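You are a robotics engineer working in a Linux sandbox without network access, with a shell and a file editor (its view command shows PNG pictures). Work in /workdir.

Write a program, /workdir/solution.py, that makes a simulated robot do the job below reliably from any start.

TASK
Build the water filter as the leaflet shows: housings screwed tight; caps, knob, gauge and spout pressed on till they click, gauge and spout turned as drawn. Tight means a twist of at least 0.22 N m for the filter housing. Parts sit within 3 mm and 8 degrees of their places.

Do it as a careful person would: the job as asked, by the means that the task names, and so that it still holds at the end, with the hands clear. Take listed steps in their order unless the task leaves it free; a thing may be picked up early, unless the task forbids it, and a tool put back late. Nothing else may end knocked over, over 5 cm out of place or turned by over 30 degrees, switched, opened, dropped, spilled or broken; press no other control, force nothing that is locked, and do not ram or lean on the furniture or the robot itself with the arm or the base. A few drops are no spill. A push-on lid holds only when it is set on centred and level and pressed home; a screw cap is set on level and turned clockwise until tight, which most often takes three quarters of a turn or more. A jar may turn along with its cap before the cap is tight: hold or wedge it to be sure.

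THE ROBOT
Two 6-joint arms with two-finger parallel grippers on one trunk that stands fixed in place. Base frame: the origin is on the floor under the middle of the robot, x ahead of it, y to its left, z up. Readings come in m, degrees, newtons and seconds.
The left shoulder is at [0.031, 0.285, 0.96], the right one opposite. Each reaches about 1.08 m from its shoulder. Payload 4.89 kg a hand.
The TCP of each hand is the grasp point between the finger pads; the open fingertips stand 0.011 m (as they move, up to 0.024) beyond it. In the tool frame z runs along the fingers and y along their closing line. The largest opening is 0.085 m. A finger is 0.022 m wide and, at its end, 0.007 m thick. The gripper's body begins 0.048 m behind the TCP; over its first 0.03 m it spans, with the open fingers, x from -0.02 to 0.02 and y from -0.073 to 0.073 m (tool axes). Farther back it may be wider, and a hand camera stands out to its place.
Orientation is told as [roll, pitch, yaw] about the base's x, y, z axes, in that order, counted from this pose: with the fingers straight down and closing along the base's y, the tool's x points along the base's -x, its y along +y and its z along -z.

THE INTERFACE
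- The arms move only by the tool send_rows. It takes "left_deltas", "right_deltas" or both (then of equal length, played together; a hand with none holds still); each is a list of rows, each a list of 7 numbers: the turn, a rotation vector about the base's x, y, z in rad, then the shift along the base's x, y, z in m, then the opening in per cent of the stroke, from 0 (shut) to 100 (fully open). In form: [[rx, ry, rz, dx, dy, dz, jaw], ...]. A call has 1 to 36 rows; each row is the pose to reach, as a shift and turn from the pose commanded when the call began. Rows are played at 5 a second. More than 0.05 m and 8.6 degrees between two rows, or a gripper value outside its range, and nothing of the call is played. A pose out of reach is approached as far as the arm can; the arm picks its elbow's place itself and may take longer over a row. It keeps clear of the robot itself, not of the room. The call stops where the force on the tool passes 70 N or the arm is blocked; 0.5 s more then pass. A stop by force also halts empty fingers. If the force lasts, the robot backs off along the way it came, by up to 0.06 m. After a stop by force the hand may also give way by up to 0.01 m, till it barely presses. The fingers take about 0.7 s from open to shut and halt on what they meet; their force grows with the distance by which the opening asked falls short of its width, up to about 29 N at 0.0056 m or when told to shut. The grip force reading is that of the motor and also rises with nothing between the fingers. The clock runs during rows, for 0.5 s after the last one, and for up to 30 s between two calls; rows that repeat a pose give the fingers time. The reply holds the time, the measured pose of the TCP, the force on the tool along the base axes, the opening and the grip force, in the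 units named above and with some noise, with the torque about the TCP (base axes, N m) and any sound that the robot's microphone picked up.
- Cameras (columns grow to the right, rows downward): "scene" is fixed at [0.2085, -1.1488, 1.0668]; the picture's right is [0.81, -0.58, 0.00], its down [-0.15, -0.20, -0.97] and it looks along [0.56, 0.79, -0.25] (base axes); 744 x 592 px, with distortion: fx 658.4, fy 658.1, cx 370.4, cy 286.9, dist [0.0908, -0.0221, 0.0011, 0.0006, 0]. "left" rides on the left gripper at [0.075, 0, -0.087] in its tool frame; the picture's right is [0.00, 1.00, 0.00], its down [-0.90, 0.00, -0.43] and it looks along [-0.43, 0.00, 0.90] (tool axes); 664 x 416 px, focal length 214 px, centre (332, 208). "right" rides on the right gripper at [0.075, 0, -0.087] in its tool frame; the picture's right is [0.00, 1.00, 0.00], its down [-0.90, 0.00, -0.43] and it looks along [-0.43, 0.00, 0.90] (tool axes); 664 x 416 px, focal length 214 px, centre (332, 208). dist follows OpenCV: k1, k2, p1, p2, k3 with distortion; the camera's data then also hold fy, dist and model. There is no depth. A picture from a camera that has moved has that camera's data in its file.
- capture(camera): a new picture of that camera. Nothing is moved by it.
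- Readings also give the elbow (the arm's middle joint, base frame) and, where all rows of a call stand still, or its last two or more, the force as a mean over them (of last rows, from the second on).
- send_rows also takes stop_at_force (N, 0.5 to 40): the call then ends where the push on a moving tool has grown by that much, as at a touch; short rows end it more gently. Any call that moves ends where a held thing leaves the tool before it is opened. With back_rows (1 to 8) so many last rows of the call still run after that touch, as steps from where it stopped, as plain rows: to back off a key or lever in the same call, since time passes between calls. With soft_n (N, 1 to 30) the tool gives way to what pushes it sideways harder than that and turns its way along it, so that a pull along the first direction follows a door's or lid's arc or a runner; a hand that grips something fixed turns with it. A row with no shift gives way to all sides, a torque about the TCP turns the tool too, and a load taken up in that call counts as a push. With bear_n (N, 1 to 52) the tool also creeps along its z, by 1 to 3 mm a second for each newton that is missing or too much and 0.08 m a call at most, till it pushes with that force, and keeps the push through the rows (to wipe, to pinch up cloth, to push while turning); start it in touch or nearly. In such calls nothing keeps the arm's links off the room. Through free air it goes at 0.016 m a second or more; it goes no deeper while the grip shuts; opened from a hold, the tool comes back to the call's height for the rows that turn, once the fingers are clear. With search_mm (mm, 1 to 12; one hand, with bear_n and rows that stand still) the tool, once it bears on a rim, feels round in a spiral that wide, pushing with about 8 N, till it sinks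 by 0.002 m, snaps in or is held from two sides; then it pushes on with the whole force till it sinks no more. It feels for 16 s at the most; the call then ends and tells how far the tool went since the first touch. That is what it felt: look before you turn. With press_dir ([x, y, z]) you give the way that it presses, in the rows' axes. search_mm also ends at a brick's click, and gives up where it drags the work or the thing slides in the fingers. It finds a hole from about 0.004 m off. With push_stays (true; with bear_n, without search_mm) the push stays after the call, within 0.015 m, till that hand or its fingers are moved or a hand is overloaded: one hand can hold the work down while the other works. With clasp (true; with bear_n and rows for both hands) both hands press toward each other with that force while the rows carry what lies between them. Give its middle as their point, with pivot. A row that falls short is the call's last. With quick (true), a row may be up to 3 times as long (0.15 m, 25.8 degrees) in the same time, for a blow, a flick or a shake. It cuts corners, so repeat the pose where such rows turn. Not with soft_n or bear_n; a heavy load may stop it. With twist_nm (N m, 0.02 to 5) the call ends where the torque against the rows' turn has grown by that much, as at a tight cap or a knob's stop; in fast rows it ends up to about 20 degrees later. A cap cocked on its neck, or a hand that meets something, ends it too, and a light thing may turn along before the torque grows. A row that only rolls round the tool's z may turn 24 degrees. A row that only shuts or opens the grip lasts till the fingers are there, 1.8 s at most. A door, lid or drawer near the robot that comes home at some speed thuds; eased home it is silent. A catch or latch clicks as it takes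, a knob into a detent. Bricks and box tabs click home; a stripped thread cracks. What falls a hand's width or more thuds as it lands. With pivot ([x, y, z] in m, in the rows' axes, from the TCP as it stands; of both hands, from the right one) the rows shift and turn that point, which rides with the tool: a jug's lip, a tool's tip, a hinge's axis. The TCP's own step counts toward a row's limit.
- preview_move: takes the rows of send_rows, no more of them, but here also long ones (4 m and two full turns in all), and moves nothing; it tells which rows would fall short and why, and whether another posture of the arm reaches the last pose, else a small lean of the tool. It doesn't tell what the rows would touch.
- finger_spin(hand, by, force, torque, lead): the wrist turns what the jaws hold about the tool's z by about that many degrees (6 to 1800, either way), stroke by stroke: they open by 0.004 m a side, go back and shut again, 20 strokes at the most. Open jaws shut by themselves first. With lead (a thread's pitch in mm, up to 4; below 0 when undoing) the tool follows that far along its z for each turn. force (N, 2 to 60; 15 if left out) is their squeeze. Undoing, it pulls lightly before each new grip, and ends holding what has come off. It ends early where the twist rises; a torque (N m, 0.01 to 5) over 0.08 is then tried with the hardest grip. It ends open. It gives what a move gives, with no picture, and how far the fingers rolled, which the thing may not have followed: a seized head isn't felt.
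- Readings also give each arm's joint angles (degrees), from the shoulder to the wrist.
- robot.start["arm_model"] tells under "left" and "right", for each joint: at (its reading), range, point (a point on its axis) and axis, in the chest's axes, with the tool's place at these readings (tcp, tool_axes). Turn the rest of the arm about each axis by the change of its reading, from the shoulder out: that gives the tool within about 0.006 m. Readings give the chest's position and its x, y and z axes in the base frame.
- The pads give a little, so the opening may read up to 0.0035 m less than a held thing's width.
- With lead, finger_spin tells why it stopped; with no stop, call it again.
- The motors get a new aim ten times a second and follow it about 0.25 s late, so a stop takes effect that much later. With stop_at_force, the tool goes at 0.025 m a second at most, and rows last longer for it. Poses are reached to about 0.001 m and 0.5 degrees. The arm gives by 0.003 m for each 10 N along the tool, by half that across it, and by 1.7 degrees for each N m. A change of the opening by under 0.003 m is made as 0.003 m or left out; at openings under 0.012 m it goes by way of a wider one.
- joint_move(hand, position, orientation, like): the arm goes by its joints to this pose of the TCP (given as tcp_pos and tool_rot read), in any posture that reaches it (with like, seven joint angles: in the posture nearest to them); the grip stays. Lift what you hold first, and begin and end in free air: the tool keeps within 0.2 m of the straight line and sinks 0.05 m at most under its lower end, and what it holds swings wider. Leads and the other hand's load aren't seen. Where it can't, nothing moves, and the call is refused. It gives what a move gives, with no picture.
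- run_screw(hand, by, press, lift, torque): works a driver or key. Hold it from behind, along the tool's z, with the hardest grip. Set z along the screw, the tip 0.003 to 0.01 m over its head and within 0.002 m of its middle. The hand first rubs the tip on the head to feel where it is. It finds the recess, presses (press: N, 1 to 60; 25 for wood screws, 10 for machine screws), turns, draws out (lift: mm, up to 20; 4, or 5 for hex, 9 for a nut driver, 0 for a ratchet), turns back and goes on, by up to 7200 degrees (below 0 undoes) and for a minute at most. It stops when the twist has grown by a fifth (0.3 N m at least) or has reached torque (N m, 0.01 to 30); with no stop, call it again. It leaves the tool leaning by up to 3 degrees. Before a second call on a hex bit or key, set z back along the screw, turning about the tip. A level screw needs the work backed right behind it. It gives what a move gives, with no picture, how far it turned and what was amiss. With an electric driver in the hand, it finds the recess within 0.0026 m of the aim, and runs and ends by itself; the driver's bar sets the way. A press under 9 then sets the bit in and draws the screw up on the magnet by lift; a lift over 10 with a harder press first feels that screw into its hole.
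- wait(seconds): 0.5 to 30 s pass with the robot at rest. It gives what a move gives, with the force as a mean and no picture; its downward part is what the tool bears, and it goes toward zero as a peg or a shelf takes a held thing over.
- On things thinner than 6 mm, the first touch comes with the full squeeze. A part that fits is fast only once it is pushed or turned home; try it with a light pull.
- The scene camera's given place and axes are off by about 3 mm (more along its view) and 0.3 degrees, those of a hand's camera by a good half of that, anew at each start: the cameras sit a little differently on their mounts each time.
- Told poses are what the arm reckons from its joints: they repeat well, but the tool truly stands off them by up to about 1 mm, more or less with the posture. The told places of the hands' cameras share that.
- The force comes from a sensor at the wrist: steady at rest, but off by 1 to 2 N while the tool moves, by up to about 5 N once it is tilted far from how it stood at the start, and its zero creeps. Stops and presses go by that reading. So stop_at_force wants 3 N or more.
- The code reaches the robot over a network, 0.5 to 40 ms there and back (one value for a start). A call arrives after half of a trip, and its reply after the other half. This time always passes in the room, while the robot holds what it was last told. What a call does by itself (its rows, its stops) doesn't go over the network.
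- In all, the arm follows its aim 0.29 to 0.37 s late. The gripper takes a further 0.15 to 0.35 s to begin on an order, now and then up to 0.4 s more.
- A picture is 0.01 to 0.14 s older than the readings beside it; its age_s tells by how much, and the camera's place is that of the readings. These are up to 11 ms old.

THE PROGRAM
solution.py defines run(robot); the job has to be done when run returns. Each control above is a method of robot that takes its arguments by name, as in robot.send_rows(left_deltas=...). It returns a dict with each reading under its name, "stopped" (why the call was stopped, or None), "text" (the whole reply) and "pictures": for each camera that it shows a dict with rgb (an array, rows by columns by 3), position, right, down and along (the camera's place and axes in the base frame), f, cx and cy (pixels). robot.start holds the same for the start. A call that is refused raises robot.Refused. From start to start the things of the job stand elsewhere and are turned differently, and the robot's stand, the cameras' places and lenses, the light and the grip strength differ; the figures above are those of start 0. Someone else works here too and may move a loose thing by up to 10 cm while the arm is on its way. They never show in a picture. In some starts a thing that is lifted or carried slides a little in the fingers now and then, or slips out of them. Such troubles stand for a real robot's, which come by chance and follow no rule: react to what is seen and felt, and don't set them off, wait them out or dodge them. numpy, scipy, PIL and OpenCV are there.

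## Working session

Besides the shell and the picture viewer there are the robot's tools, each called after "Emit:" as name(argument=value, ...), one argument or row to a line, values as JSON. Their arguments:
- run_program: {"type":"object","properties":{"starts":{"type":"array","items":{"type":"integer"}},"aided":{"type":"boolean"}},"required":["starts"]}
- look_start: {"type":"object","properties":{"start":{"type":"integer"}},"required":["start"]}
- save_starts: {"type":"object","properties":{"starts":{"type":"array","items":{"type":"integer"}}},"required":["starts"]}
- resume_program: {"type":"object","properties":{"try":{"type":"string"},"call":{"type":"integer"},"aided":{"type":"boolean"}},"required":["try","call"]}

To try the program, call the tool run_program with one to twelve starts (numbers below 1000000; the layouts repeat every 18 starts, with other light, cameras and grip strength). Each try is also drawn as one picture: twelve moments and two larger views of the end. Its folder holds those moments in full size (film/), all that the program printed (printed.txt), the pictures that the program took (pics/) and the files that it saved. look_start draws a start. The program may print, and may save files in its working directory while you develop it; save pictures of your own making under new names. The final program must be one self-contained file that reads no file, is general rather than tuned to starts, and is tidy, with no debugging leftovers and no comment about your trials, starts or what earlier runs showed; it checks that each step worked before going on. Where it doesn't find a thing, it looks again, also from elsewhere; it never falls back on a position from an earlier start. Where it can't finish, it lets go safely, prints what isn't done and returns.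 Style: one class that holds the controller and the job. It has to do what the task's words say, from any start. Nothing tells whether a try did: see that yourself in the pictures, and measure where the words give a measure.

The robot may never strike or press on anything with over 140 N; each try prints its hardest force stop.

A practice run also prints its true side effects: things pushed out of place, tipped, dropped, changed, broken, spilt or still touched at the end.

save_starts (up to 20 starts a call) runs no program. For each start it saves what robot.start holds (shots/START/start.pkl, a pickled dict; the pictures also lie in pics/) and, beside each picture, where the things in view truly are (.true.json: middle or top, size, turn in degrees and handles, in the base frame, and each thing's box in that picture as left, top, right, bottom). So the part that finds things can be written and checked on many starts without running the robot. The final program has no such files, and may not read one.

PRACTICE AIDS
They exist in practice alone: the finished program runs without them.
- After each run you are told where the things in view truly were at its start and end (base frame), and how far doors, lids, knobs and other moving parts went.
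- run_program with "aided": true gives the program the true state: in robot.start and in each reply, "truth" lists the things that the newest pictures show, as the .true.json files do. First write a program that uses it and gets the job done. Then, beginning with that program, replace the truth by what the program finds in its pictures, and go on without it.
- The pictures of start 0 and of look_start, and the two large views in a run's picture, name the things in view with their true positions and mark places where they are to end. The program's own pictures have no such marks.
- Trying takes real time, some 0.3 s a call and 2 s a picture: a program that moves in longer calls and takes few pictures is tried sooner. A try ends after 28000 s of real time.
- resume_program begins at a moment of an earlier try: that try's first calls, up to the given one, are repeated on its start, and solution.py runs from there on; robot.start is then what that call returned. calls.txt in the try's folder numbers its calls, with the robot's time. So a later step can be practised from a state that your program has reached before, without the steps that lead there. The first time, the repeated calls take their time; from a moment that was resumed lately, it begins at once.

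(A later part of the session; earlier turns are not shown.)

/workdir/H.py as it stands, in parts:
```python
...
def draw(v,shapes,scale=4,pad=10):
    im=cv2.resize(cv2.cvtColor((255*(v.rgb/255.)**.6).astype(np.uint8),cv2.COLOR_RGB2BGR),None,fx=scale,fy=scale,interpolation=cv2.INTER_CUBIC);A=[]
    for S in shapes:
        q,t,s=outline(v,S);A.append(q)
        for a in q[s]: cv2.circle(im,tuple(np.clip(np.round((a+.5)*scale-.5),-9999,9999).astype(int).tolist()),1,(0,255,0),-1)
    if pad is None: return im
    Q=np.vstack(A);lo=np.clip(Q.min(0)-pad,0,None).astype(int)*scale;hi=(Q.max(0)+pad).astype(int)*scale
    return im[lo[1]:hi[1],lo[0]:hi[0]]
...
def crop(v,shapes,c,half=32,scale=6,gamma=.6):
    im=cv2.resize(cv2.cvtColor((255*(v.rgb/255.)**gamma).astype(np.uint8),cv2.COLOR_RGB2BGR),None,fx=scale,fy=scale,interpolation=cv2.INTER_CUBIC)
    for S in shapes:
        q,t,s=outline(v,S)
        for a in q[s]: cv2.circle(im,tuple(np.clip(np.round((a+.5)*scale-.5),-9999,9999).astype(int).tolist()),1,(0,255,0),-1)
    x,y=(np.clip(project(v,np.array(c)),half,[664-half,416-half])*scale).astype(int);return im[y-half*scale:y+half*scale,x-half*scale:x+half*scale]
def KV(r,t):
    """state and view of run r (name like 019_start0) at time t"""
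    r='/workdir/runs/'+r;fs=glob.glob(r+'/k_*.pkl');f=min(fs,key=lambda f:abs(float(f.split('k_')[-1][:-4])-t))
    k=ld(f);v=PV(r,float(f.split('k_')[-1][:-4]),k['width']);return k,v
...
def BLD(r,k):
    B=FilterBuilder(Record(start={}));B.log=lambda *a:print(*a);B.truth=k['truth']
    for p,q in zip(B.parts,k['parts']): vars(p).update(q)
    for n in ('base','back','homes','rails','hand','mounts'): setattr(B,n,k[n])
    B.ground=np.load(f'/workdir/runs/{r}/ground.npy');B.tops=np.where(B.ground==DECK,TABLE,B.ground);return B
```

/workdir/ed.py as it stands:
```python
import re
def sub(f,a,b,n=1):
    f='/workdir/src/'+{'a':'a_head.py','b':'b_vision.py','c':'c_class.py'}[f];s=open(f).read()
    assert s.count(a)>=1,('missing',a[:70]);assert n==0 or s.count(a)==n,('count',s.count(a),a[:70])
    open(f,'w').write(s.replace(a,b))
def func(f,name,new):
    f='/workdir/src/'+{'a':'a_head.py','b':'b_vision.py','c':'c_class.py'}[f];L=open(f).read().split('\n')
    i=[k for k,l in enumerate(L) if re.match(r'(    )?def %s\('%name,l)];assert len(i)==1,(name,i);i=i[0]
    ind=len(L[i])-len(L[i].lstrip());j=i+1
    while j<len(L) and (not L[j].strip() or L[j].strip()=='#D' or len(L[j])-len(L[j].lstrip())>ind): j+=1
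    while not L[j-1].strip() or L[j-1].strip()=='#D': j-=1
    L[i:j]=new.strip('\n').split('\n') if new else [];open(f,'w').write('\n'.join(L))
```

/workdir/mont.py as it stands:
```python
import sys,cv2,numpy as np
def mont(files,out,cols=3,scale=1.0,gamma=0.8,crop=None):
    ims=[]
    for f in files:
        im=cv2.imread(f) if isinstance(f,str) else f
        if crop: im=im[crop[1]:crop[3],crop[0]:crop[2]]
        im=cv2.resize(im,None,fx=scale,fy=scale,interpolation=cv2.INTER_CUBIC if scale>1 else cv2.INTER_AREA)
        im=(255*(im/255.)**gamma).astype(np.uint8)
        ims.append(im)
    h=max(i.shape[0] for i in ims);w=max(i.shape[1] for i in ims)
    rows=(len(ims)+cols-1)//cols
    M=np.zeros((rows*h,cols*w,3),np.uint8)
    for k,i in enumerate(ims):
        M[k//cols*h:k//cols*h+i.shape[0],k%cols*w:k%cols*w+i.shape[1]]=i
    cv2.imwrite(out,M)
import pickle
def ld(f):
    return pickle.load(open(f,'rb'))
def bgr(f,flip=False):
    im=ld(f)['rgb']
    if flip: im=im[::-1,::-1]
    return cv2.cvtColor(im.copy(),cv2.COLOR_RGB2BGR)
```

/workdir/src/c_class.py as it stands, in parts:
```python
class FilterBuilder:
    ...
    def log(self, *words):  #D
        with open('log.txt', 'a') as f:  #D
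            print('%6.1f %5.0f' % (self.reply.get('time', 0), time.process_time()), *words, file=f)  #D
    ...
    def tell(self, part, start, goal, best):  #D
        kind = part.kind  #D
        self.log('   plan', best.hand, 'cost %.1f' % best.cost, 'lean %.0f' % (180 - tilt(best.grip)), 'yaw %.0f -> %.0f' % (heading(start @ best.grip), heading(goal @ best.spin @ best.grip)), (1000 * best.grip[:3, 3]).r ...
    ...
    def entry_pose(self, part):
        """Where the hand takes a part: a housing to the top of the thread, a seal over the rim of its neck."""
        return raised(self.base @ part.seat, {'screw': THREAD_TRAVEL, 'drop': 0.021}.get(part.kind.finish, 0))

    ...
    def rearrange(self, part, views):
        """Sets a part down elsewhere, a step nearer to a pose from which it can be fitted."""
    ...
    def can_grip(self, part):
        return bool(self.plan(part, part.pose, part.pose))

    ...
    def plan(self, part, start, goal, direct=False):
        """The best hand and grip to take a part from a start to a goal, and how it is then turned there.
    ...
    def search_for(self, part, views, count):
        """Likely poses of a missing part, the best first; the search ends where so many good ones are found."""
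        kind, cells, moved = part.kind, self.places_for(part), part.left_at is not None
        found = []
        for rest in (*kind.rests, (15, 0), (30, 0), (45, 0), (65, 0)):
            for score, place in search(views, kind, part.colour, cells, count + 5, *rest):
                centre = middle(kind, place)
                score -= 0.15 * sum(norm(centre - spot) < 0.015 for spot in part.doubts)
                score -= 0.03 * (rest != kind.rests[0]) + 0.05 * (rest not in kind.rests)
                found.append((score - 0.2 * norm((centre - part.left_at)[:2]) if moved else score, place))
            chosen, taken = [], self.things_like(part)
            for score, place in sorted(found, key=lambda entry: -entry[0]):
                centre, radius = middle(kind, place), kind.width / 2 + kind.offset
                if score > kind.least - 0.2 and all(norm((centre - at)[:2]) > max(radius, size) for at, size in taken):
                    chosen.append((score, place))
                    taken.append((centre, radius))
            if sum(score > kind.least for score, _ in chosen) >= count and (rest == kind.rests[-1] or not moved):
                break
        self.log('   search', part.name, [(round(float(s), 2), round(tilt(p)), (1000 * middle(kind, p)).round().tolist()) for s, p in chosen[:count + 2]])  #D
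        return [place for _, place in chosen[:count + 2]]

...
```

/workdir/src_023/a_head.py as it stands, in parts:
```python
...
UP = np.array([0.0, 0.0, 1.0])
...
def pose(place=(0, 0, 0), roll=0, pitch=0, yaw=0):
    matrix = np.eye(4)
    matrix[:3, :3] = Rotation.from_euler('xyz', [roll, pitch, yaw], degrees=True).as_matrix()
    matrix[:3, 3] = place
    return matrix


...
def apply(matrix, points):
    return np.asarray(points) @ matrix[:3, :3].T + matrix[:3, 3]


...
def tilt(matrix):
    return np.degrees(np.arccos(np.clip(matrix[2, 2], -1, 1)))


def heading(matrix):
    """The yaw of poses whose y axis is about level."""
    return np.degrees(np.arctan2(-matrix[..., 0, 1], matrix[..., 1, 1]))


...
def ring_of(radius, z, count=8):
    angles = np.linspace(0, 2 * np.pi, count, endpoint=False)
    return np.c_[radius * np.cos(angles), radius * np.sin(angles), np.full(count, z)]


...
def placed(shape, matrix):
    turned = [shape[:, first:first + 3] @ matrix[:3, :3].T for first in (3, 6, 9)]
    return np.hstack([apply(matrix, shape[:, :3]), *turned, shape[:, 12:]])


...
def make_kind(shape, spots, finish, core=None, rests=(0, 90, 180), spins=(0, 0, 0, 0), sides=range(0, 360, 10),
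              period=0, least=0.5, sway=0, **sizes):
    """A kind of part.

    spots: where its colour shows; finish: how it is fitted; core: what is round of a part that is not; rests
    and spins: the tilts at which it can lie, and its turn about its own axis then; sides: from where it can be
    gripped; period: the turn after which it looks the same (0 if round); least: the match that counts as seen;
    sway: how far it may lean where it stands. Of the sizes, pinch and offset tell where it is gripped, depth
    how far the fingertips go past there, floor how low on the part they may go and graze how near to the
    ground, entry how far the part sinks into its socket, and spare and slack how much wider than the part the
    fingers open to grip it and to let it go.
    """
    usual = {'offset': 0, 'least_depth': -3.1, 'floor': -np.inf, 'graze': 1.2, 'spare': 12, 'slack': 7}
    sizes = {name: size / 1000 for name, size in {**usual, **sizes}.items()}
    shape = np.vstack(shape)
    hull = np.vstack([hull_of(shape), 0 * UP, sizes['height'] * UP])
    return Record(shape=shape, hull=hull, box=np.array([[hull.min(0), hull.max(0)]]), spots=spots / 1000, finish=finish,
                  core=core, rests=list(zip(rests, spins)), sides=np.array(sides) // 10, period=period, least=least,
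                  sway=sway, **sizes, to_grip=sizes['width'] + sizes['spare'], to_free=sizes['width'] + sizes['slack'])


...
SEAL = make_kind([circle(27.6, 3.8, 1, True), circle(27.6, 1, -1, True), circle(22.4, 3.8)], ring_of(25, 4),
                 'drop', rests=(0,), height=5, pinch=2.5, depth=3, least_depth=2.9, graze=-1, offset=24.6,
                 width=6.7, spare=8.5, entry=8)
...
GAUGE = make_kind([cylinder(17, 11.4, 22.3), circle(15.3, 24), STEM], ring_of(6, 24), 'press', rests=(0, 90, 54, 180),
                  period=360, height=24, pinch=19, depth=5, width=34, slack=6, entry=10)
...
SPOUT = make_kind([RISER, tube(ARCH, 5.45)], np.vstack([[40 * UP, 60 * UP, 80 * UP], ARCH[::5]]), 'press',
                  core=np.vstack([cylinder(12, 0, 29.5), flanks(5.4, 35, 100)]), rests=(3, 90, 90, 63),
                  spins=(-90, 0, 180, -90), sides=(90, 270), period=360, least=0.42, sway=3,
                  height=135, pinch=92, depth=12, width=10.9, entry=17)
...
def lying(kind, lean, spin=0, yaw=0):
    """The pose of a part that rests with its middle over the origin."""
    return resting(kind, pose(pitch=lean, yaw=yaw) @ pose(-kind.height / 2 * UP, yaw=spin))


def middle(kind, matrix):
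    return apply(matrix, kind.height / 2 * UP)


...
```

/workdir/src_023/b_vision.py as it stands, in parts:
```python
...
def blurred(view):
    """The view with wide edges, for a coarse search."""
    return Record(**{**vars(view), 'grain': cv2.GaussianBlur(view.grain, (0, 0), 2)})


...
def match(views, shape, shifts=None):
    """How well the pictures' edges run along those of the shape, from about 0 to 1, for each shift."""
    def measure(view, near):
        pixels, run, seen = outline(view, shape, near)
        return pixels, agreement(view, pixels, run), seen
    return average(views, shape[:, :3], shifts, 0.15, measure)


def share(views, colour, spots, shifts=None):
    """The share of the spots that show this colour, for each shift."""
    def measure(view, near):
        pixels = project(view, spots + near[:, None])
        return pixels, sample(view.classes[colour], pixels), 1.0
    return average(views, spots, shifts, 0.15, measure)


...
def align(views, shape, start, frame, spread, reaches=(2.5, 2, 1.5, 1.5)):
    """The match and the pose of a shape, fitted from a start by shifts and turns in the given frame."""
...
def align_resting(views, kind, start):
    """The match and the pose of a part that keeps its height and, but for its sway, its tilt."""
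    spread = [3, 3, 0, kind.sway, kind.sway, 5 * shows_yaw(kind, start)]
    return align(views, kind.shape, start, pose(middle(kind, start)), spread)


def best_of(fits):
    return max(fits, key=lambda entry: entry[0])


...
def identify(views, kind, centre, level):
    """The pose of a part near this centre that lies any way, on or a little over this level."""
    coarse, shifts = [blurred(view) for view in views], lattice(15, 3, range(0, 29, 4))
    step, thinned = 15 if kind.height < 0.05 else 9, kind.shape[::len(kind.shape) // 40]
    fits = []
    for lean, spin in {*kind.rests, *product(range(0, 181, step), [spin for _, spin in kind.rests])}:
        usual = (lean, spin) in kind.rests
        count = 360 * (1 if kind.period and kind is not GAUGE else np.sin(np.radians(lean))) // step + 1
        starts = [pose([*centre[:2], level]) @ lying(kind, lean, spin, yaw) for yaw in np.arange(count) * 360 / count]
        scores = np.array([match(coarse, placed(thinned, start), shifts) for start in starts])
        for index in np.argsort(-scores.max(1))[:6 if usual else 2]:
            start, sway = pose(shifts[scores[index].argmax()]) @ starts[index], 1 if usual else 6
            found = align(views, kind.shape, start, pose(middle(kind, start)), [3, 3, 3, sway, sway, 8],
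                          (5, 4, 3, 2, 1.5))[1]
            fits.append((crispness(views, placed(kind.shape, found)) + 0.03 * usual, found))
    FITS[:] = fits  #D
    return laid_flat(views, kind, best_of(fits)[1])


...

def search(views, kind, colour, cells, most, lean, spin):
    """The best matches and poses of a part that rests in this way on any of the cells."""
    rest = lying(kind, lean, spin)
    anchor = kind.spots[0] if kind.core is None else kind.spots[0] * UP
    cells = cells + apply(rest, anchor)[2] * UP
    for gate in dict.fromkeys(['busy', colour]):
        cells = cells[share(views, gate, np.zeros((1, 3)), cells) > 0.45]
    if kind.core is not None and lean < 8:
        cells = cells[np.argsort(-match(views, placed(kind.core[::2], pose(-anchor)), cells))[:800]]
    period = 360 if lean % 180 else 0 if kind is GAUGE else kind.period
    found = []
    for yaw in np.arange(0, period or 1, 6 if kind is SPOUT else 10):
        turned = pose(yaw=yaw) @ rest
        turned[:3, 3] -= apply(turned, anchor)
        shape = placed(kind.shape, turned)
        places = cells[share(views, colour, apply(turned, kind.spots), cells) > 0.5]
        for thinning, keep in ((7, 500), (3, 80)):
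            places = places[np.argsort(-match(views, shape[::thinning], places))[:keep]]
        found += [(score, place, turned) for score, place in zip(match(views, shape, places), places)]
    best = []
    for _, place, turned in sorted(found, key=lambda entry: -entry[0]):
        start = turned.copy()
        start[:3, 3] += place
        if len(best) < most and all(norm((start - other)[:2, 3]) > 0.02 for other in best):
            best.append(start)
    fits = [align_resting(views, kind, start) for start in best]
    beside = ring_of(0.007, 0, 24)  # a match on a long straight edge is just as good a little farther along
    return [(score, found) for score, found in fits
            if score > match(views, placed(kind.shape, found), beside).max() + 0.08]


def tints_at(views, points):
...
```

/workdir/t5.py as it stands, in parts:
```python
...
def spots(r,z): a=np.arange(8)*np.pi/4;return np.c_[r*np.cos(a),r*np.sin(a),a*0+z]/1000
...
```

```bash
cd /workdir && awk '$1+0>=406 && $1+0<=411' runs/023_start5/log.txt | cut -c1-140 | tail -4; cat > t26.py <<'EOF'
from H import *
ims=[]
for r,t in (('023_start5',266.7),('023_start5',406.8),('023_start5',509.3),('023_start5',131.1)):
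    k,v=KV(r,t);B=BLD(r,k)
    im=draw(v,[placed(p.kind.shape,p.pose) for p in B.parts if p.pose is not None and norm(p.pose[:3,3]-v.place)<.3 and ((p.pose[:3,3]-v.place)@v.axes[2])>.05],1,None);cv2.putText(im,str(t),(5,20),0,.7,(0,0,255),2);ims.append(im)
mont(ims,'m.png',cols=2,gamma=1)
EOF
python3 t26.py
```

```text
 410.0    59    * None stopped in row 7 (right hand): the force on the tool changed by as muc
 410.0    59 SETBACK the fingers met something on the way down
 410.0    59 == seal 1
 410.0    59 GAVE UP seal 1 the seal 1 could not be fitted
```

View /workdir/m.png

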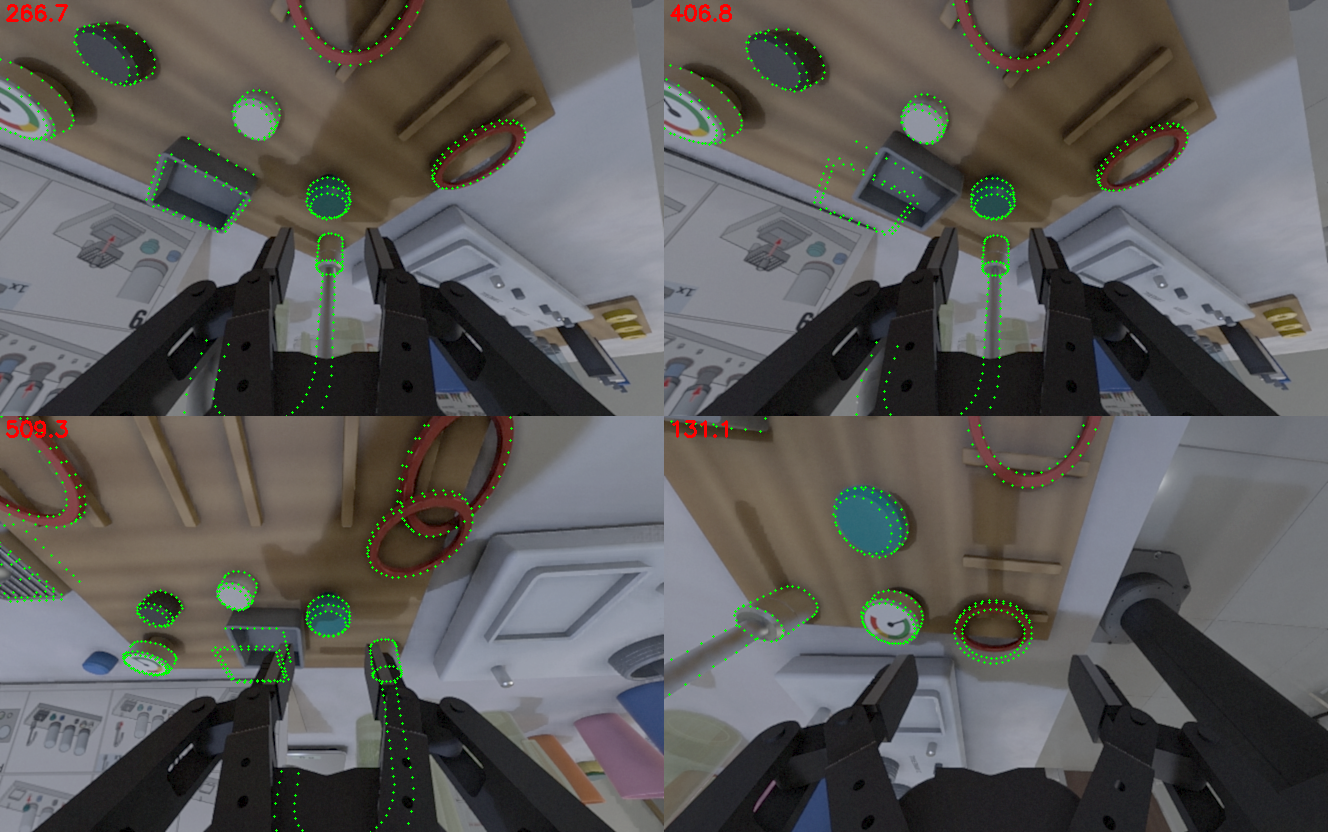

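```bash
cd /workdir && f(){ echo "-- $1"; grep -a -A300 "INJECTED DROP $2" runs/$1/log.txt | grep -a "INJ\|search \|sight[34]\|SETBACK\|rearrange\|confirm\|make room\|GAVE\|gone" | awk '{$2="";print}' | sed 's/  */ /g; s/\.0,/,/g; s/\.0\]/]/g' | cut -c1-112 | head -$3; }; f 023_start2 carbon 6; f 023_start4 sediment 10; f 023_start8 sediment 13; f 023_start1 "housing 3" 6; f 023_start3 "housing 1" 6;  f 023_start14 "housing 1" 5; f 023_start14 "housing 2" 5
```

```text
-- 023_start2
849.4 INJECTED DROP carbon cartridge [0.851 0.06 0.913] thud
849.4 SETBACK it slipped out of the fingers
870.9 search carbon cartridge []
916.9 search carbon cartridge []
969.8 search carbon cartridge []
1025.8 search carbon cartridge []
-- 023_start4
82.6 INJECTED DROP sediment cartridge [0.756 0.048 0.913] thud
82.6 SETBACK it slipped out of the fingers
90.9 confirm1 0.06 [758.8 36.9 782.8] tilt 3.8 yaw -90.5
98.1 confirm3 0.06 [758.8 38.5 783. ] tilt 0.1 yaw -90.5
98.1 SETBACK it is not seen in its place
123.5 sight3 0.26 [748.3 39.5 774.1] tilt 145.6 yaw -1.2
145.2 search sediment cartridge []
193.0 search sediment cartridge []
264.3 search sediment cartridge []
336.5 search sediment cartridge []
-- 023_start8
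80.3 INJECTED DROP sediment cartridge [0.712 0.066 0.901] None
80.3 SETBACK it slipped out of the fingers
101.7 search sediment cartridge [(0.49, 90, [746, 101, 726])]
124.9 sight3 0.53 [746.1 101.1 726.5] tilt 90.0 yaw 4.6 err [-0.9 -0.9 -0.5] yaw -86 tilt 90
124.9 make room: housing 3
149.2 sight3 0.35 [733.3 188.4 770.3] tilt 18.2 yaw -10.7
170.2 search housing 3 [(0.57, 0, [720, 192, 771])]
190.1 sight3 0.56 [720.2 191.6 771. ] tilt 0.0 yaw 0.2
190.1 rearrange 0 [0.744 0.182 0.719] -95 1
198.7 sight4 0.54 [720.2 191.7 771. ] tilt 0.0 yaw 0.2
233.9 sight3 0.53 [746.1 101.2 726.5] tilt 90.0 yaw 4.3 err [-0.9 -0.8 -0.5] yaw -86 tilt 90
233.9 make room: housing 3
258.4 sight3 0.58 [743.8 181.3 771. ] tilt 0.0 yaw 0.1
-- 023_start1
685.1 INJECTED DROP housing 3 [ 0.719 -0.154 0.962] None
685.1 SETBACK it slipped out of the fingers
707.1 search housing 3 [(0.22, 15, [844, -17, 766])]
737.5 sight3 0.35 [861.5 -17.8 772. ] tilt 160.3 yaw -55.3
785.1 search housing 3 []
851.9 search housing 3 []
-- 023_start3
234.3 INJECTED DROP housing 1 [0.783 0.267 0.937] None
234.3 SETBACK it slipped out of the fingers
255.2 search housing 1 [(0.36, 90, [854, 151, 737])]
283.7 sight3 0.32 [853.4 150.5 737.1] tilt 90.0 yaw 97.9 err [ 0.4 -0.5 -0.9] yaw 5 tilt 91
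329.5 search housing 1 []
399.8 search housing 1 []
-- 023_start14
251.7 INJECTED DROP housing 1 [0.786 0.116 0.937] None
251.7 SETBACK it slipped out of the fingers
273.8 search housing 1 []
326.1 search housing 1 []
396.8 search housing 1 [(0.21, 30, [469, -127, 768])]
-- 023_start14
768.5 INJECTED DROP housing 2 [0.785 0.031 0.937] None
768.5 SETBACK it slipped out of the fingers
790.6 search housing 2 [(0.51, 180, [862, 41, 762])]
811.0 sight3 0.50 [863. 41.9 762. ] tilt 180.0 yaw 0.1 err [-0. -1.1 -1. ] yaw -62 tilt 178
811.0 SETBACK there is no way to grip it
```

```bash
cd /workdir && cat > t26.py <<'EOF'
from H import *
ims=[]
def best(r,t0,t1,c):
    ts=[float(f.split('k_')[-1][:-4]) for f in glob.glob(f'/workdir/runs/{r}/k_*.pkl')];ts=[t for t in ts if t0<t<t1]
    t=min(ts,key=lambda t:norm(ld(f'/workdir/runs/{r}/k_%06.1f.pkl'%t)['tool'][:3,3]-np.array(c)-[0,0,.1]));k,v=KV(r,t)
    im=crop(v,[],c,100,2);cv2.putText(im,r[4:]+' '+str(t),(5,20),0,.6,(0,0,255),2);return im
ims=[best('023_start2',850,871,[.824,.091,.748]),best('023_start4',100,146,[.755,.081,.757]),best('023_start8',82,125,[.746,.101,.727]),
best('023_start1',686,740,[.75,-.12,.76]),best('023_start3',235,284,[.853,.151,.737]),best('023_start14',252,330,[.936,.096,.737])]
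mont(ims,'m.png',cols=3,gamma=1)
EOF
python3 t26.py
```

```text
(no output)
```

View /workdir/m.png

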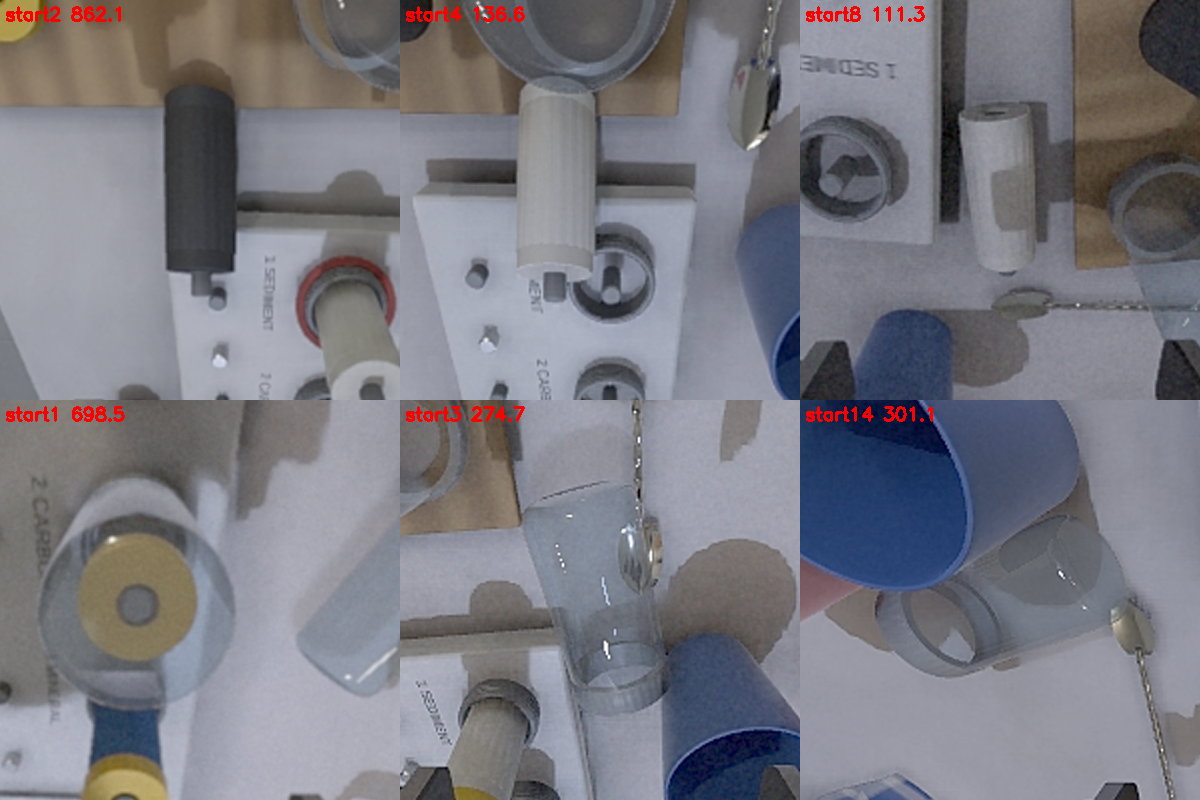

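```bash
cd /workdir && cat > t26.py <<'EOF'
from H import *
ims=[]
for r,t in (('023_start1',707),('023_start1',737.5),('023_start14',811),('023_start3',283.7)):
    k,v=KV(r,t);im=draw(v,[],1,None);cv2.putText(im,r[4:]+' '+str(t),(5,20),0,.6,(0,0,255),2);ims.append(im);print(k['back'])
mont(ims,'m.png',cols=2,gamma=1)
EOF
python3 t26.py
```

```text
0.8342344176584362
0.8342344176584362
0.859964377637856
0.8859089362789665
```

View /workdir/m.png

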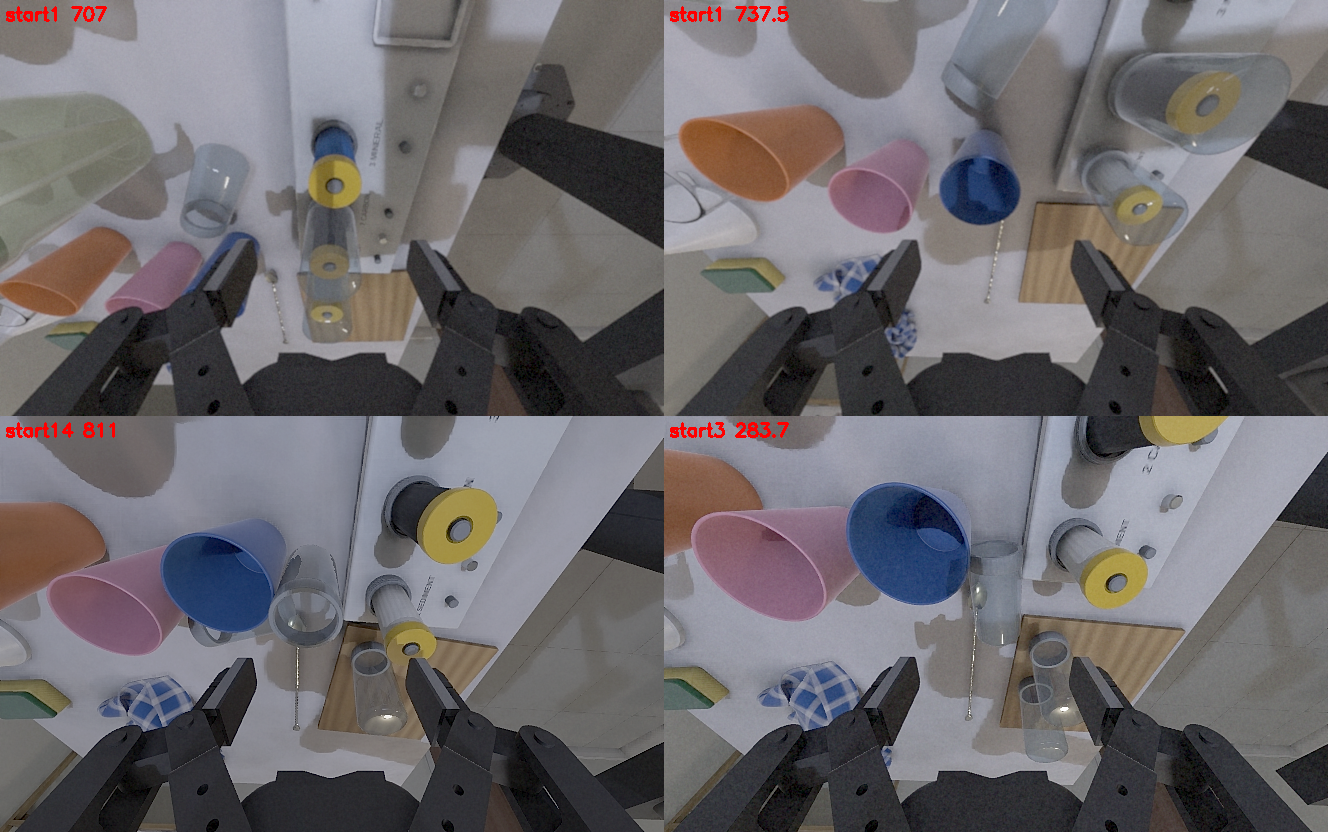

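```bash
cd /workdir && cat > e11.py <<'EOF'
from ed import *
sub('b', "for lean, spin in {*kind.rests, *product(range(0, 181, step), [spin for _, spin in kind.rests])}:",
 "for lean, spin in {*kind.rests, *product(range(0, kind.most_tilt + 1, step), [spin for _, spin in kind.rests])}:")
sub('a', '''    return Record(shape=shape, hull=hull, box=np.array([[hull.min(0), hull.max(0)]]), spots=spots / 1000, finish=finish,
                  core=core, rests=list(zip(rests, spins)), sides=np.array(sides) // 10, period=period, least=least,
                  sway=sway, **sizes, to_grip=sizes['width'] + sizes['spare'], to_free=sizes['width'] + sizes['slack'])''',
'''    return Record(shape=shape, hull=hull, box=np.array([[hull.min(0), hull.max(0)]]), spots=spots / 1000, finish=finish,
                  core=core, rests=list(zip(rests, spins)), most_tilt=180 if len(rests) > 1 else 75,
                  sides=np.array(sides) // 10, period=period, least=least, sway=sway, **sizes,
                  to_grip=sizes['width'] + sizes['spare'], to_free=sizes['width'] + sizes['slack'])''')
sub('a', "the tilts at which it can lie, and its turn about its own axis then; sides", "the tilts at which it can lie (only one if both faces are alike), and its turn about its own axis then; sides")
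EOF
python3 e11.py; cat > t24.py <<'EOF'
from H import *
os.chdir('tmpd')
def tryit(r,t,name,n=4):
    print('--',r,name)
    k,v=KV(r,t);B=BLD(r,k);p=[p for p in B.parts if p.name==name][0];B.inspect=lambda p:[]
    if p.kind is SEAL and tilt(p.pose)>90: p.pose=p.pose@pose(.005*UP,pitch=180)
    print(middle(p.kind,p.pose)*1000,round(tilt(p.pose)),round(heading(p.pose)),'can',B.can_grip(p))
    for n in range(n):
        t0=time.time();plan=B.plan(p,p.pose,B.entry_pose(p),True)
        if plan: B.tell(p,p.pose,B.entry_pose(p),plan);break
        B.pick=lambda *a:None
        def sd(part,goal): part.pose=goal
        B.set_down=sd
        try: B.rearrange(p,[])
        except RuntimeError as e: print(e);break
C=[('023_start5',140,'seal 1'),('023_start5',498,'seal 2'),('023_start2',174,'seal 2'),('023_start6',144,'seal 1'),('023_start6',530,'seal 2'),('023_start10',180,'seal 1'),('023_start8',149,'sediment cartridge'),('023_start14',822,'housing 2')]
if __name__=='__main__':
  for c in C[int(sys.argv[1])::2]: tryit(*c)
EOF
(timeout 550 python3 t24.py 0 > o1.txt 2>&1 & timeout 550 python3 t24.py 1 > o2.txt 2>&1; wait); cat o1.txt o2.txt | sed 's/  */ /g'| cut -c1-130
```

```text
-- 023_start5 seal 1
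[ 615.13 -322.27 724.74] 16 -98 can True
 plan right cost 7.4 lean 5 yaw -69 -> 3 [-15.1 19.7 23.5] gaps 9 4
-- 023_start2 seal 2
[ 823.34 -253.41 747.08] 14 -101 can True
 plan right cost 7.0 lean 5 yaw 69 -> -2 [ -2.5 -24.5 23. ] gaps 3 4
-- 023_start6 seal 2
[ 731.98 -469.83 730.16] 17 -154 can True
 plan right cost 11.6 lean 5 yaw 96 -> -3 [24.2 -5.4 23.5] gaps 3 4
-- 023_start8 sediment cartridge
[746.11 101.09 726.5 ] 90 5 can False
 make room: housing 3
 rearrange 0 [0.74 0.18 0.72] -95 1
 plan left cost 0.0 lean 0 yaw -0 -> 5 [ 0. 0. 96.6] gaps 14 16
 make room: housing 3
 rearrange 0 [0.74 0.18 0.72] -95 1
 plan left cost 0.1 lean 0 yaw 5 -> 5 [ 0. 0. 96.6] gaps 16 16
 make room: housing 3
 rearrange 0 [0.74 0.18 0.72] -95 1
 plan left cost 0.1 lean 0 yaw 5 -> 5 [ 0. 0. 96.6] gaps 16 16
 make room: housing 3
 rearrange 0 [0.74 0.18 0.72] -95 1
 plan left cost 0.1 lean 0 yaw 5 -> 5 [ 0. 0. 96.6] gaps 16 16
-- 023_start5 seal 2
[ 645.17 -332.1 729.47] 17 -156 can True
 plan right cost 6.8 lean 10 yaw -146 -> 3 [-0.9 24.8 21.8] gaps 8 2
-- 023_start6 seal 1
[ 704.61 -300.3 728.5 ] 0 0 can True
 plan right cost 7.3 lean 0 yaw 90 -> 57 [-24.6 -5. 24.1] gaps 3 5
-- 023_start10 seal 1
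[ 637.97 -191.39 731.91] 22 51 can True
 plan right cost 4.8 lean 5 yaw 51 -> -4 [ 1.8 24.6 23. ] gaps 26 4
-- 023_start14 housing 2
[862.95 41.92 762. ] 180 0 can False
there is no way to grip it
```

```bash
cd /workdir && cat > e12.py <<'EOF'
from ed import *
func('b','search','''
def search(views, kind, colour, cells, most, lean, spin):
    """The best matches and poses of a part on any of the cells, at this tilt or, if it can't rest so, about so."""
    rest, aslant = lying(kind, lean, spin), (lean, spin) not in kind.rests
    anchor = kind.spots[0] if kind.core is None else kind.spots[0] * UP
    cells = cells + apply(rest, anchor)[2] * UP
    for gate in dict.fromkeys(['busy', colour]):
        cells = cells[share(views, gate, np.zeros((1, 3)), cells) > 0.45]
    if kind.core is not None and lean < 8:
        cells = cells[np.argsort(-match(views, placed(kind.core[::2], pose(-anchor)), cells))[:800]]
    period = 360 if lean % 180 else 0 if kind is GAUGE else kind.period
    scanned, found = [blurred(view) for view in views] if aslant else views, []
    for yaw in np.arange(0, period or 1, 6 if kind is SPOUT else 10):
        turned = pose(yaw=yaw) @ rest
        turned[:3, 3] -= apply(turned, anchor)
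        shape = placed(kind.shape, turned)
        places = cells[share(views, colour, apply(turned, kind.spots), cells) > 0.5]
        for thinning, keep in ((7, 500), (3, 80)):
            places = places[np.argsort(-match(scanned, shape[::thinning], places))[:keep]]
        found += [(score, place, turned) for score, place in zip(match(scanned, shape, places), places)]
    best = []
    for _, place, turned in sorted(found, key=lambda entry: -entry[0]):
        start = turned.copy()
        start[:3, 3] += place
        if len(best) < most and all(norm((start - other)[:2, 3]) > 0.02 for other in best):
            best.append(start)
    fits = [align_freely(views, kind, start, 8) if aslant else align_resting(views, kind, start) for start in best]
    beside = ring_of(0.007, 0, 24)  # a match on a long straight edge is just as good a little farther along
    return [(score, found) for score, found in fits
            if score > match(views, placed(kind.shape, found), beside).max() + 0.08]
''')
sub('b','''def best_of(fits):''','''def align_freely(views, kind, start, sway):
    """The match and the pose of a part that may be raised and, by about the sway, tilted otherwise."""
    return align(views, kind.shape, start, pose(middle(kind, start)), [3, 3, 3, sway, sway, 8], (5, 4, 3, 2, 1.5))


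def best_of(fits):''')
sub('b','''            start, sway = pose(shifts[scores[index].argmax()]) @ starts[index], 1 if usual else 6
            found = align(views, kind.shape, start, pose(middle(kind, start)), [3, 3, 3, sway, sway, 8],
                          (5, 4, 3, 2, 1.5))[1]
''','''            found = align_freely(views, kind, pose(shifts[scores[index].argmax()]) @ starts[index], 1 if usual else 6)[1]
''')
sub('c',"for rest in (*kind.rests, (15, 0), (30, 0), (45, 0), (65, 0)):","for rest in (*kind.rests, *product(range(15, kind.most_tilt, 20), [0])):")
EOF
python3 e12.py; cat > t27.py <<'EOF'
from H import *
os.chdir('tmpd')
def views_at(r,t,n=3):
    ts=sorted(float(f.split('k_')[-1][:-4]) for f in glob.glob(f'/workdir/runs/{r}/k_*.pkl'));ts=[x for x in ts if x<=t+.1][-n:]
    kv=[KV(r,x) for x in ts];return kv[-1][0],[v for k,v in kv]
def cases():
    C=[]
    for r in sorted(glob.glob('/workdir/runs/02[0-9]_*')):
        L=open(r+'/log.txt').read().split('\n');want=None
        for l in L:
            if 'INJECTED' in l: want=l.split('DROP ')[1].split(' [')[0]
            elif want and 'search '+want+' [' in l: C.append((r.split('/')[-1],float(l.split()[0]),want,l.split(want)[1][:50]));want=None
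    return C
if __name__=='__main__':
  for r,t,name,old in [c for c in cases() if any(w in c[2] for w in sys.argv[2:])][int(sys.argv[1])::2]:
    k,views=views_at(r,t);B=BLD(r,k);p=[p for p in B.parts if p.name==name][0];L=[];B.log=lambda *a:L.append(a);B.back+=.08*0
    T=[x for x in k['truth'] if name.strip(' 123').split()[-1] in x['name']]
    t0=time.time();F=B.search_for(p,views,1)
    d=[round(1000*min([norm(middle(p.kind,f)-x['centre']) for x in T] or [9])) for f in F]
    print(r[1:3],r[9:],name[:8],[(s,a) for s,a,c in L[0][2]],d,'%.0fs'%(time.time()-t0),'| old',old[:12],flush=True)
EOF
(timeout 550 python3 t27.py 0 cartr hous > o1.txt 2>&1 & timeout 550 python3 t27.py 1 cartr hous > o2.txt 2>&1; wait); cat o1.txt o2.txt | sed 's/  */ /g'| cut -c1-130
```

```text
23 0 sediment [(0.68, 0)] [2] 2s | old [(0.68, 0, 
23 0 mineral [(0.78, 0)] [2] 0s | old [(0.78, 0, 
23 1 housing [(0.27, 173)] [133] 24s | old [(0.22, 15,
23 10 carbon c [(0.54, 90)] [1] 1s | old [(0.54, 90,
23 12 carbon c [(0.47, 90)] [1] 5s | old [(0.47, 90,
23 14 housing [(0.2, 138)] [240] 23s | old []
23 2 sediment [(0.5, 90), (0.34, 132)] [1, 169] 16s | old [(0.5, 90, 
23 3 housing [(0.35, 90), (0.2, 89)] [1, 86] 20s | old [(0.36, 90,
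23 4 carbon c [(0.58, 90)] [1] 1s | old [(0.59, 90,
23 5 sediment [(0.72, 0)] [1] 2s | old [(0.72, 0, 
23 8 carbon c [(0.6, 90)] [2] 1s | old [(0.61, 90,
23 9 housing [(0.21, 135)] [233] 22s | old []
23 0 carbon c [(0.7, 0)] [2] 1s | old [(0.7, 0, [
23 1 housing [(0.45, 90)] [1] 3s | old [(0.45, 90,
23 10 sediment [(0.63, 0)] [1] 2s | old [(0.64, 0, 
23 10 mineral [(0.76, 0)] [0] 0s | old [(0.76, 0, 
23 12 mineral [(0.77, 0)] [1] 0s | old [(0.77, 0, 
23 14 housing [(0.51, 180)] [2] 3s | old [(0.51, 180
23 2 carbon c [(0.6, 57), (0.34, 120)] [1, 139] 6s | old []
23 4 sediment [(0.52, 129)] [12] 14s | old []
23 4 mineral [(0.78, 0)] [0] 0s | old [(0.78, 0, 
23 8 sediment [(0.49, 90)] [1] 14s | old [(0.49, 90,
23 8 mineral [(0.75, 0)] [1] 0s | old [(0.75, 0, 
23 9 housing [(0.39, 83), (0.36, 90)] [187, 1] 25s | old [(0.37, 90,
```

```bash
cd /workdir && ls && wc -l src/*.py && cat build.py && cat ed.py
```

```text
H.py
R.pkl
ba.pkl
ba.py
build.py
bun.py
devbase.py
devcal.py
dry.py
dry2.py
e1.py
e10.py
e11.py
e12.py
e2.py
e3.py
e4.py
e5.py
e6.py
e7.py
e8.py
e9.py
ed.py
geo.py
lib0.py
m.png
mont.py
mounts.pkl
o1.txt
o2.txt
parts.py
parts2.py
pics
runs
sh2.sh
shots
show.sh
solution.py
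src
src_018
src_019
src_019b
src_021
src_023
start0
t1.py
t10.py
t11.py
t12.py
t13.py
t14.py
t15.py
t16.py
t17.py
t18.py
t19.py
t2.py
t20.py
t21.py
t22.py
t23.py
t24.py
t25.py
t26.py
t27.py
t3.py
t4.py
t5.py
t6.py
t7.py
t8.py
t9.py
tmpd
v
vis.py
  330 src/a_head.py
  334 src/b_vision.py
 1050 src/c_class.py
 1714 total
import glob,sys
s=''.join(open(f).read() for f in sorted(glob.glob('/workdir/src/*.py')))
if 'final' in sys.argv: s=''.join(l for l in s.splitlines(True) if not l.rstrip().endswith('#D'))
for a in sys.argv[1:]:
    if a.startswith('{'): s=s.replace('TEST = {}','TEST = '+a)
compile(s,'solution.py','exec');open('/workdir/solution.py','w').write(s);print(len(s.splitlines()),'lines')
import re
def sub(f,a,b,n=1):
    f='/workdir/src/'+{'a':'a_head.py','b':'b_vision.py','c':'c_class.py'}[f];s=open(f).read()
    assert s.count(a)>=1,('missing',a[:70]);assert n==0 or s.count(a)==n,('count',s.count(a),a[:70])
    open(f,'w').write(s.replace(a,b))
def func(f,name,new):
    f='/workdir/src/'+{'a':'a_head.py','b':'b_vision.py','c':'c_class.py'}[f];L=open(f).read().split('\n')
    i=[k for k,l in enumerate(L) if re.match(r'(    )?def %s\('%name,l)];assert len(i)==1,(name,i);i=i[0]
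    ind=len(L[i])-len(L[i].lstrip());j=i+1
    while j<len(L) and (not L[j].strip() or L[j].strip()=='#D' or len(L[j])-len(L[j].lstrip())>ind): j+=1
    while not L[j-1].strip() or L[j-1].strip()=='#D': j-=1
    L[i:j]=new.strip('\n').split('\n') if new else [];open(f,'w').write('\n'.join(L))
```

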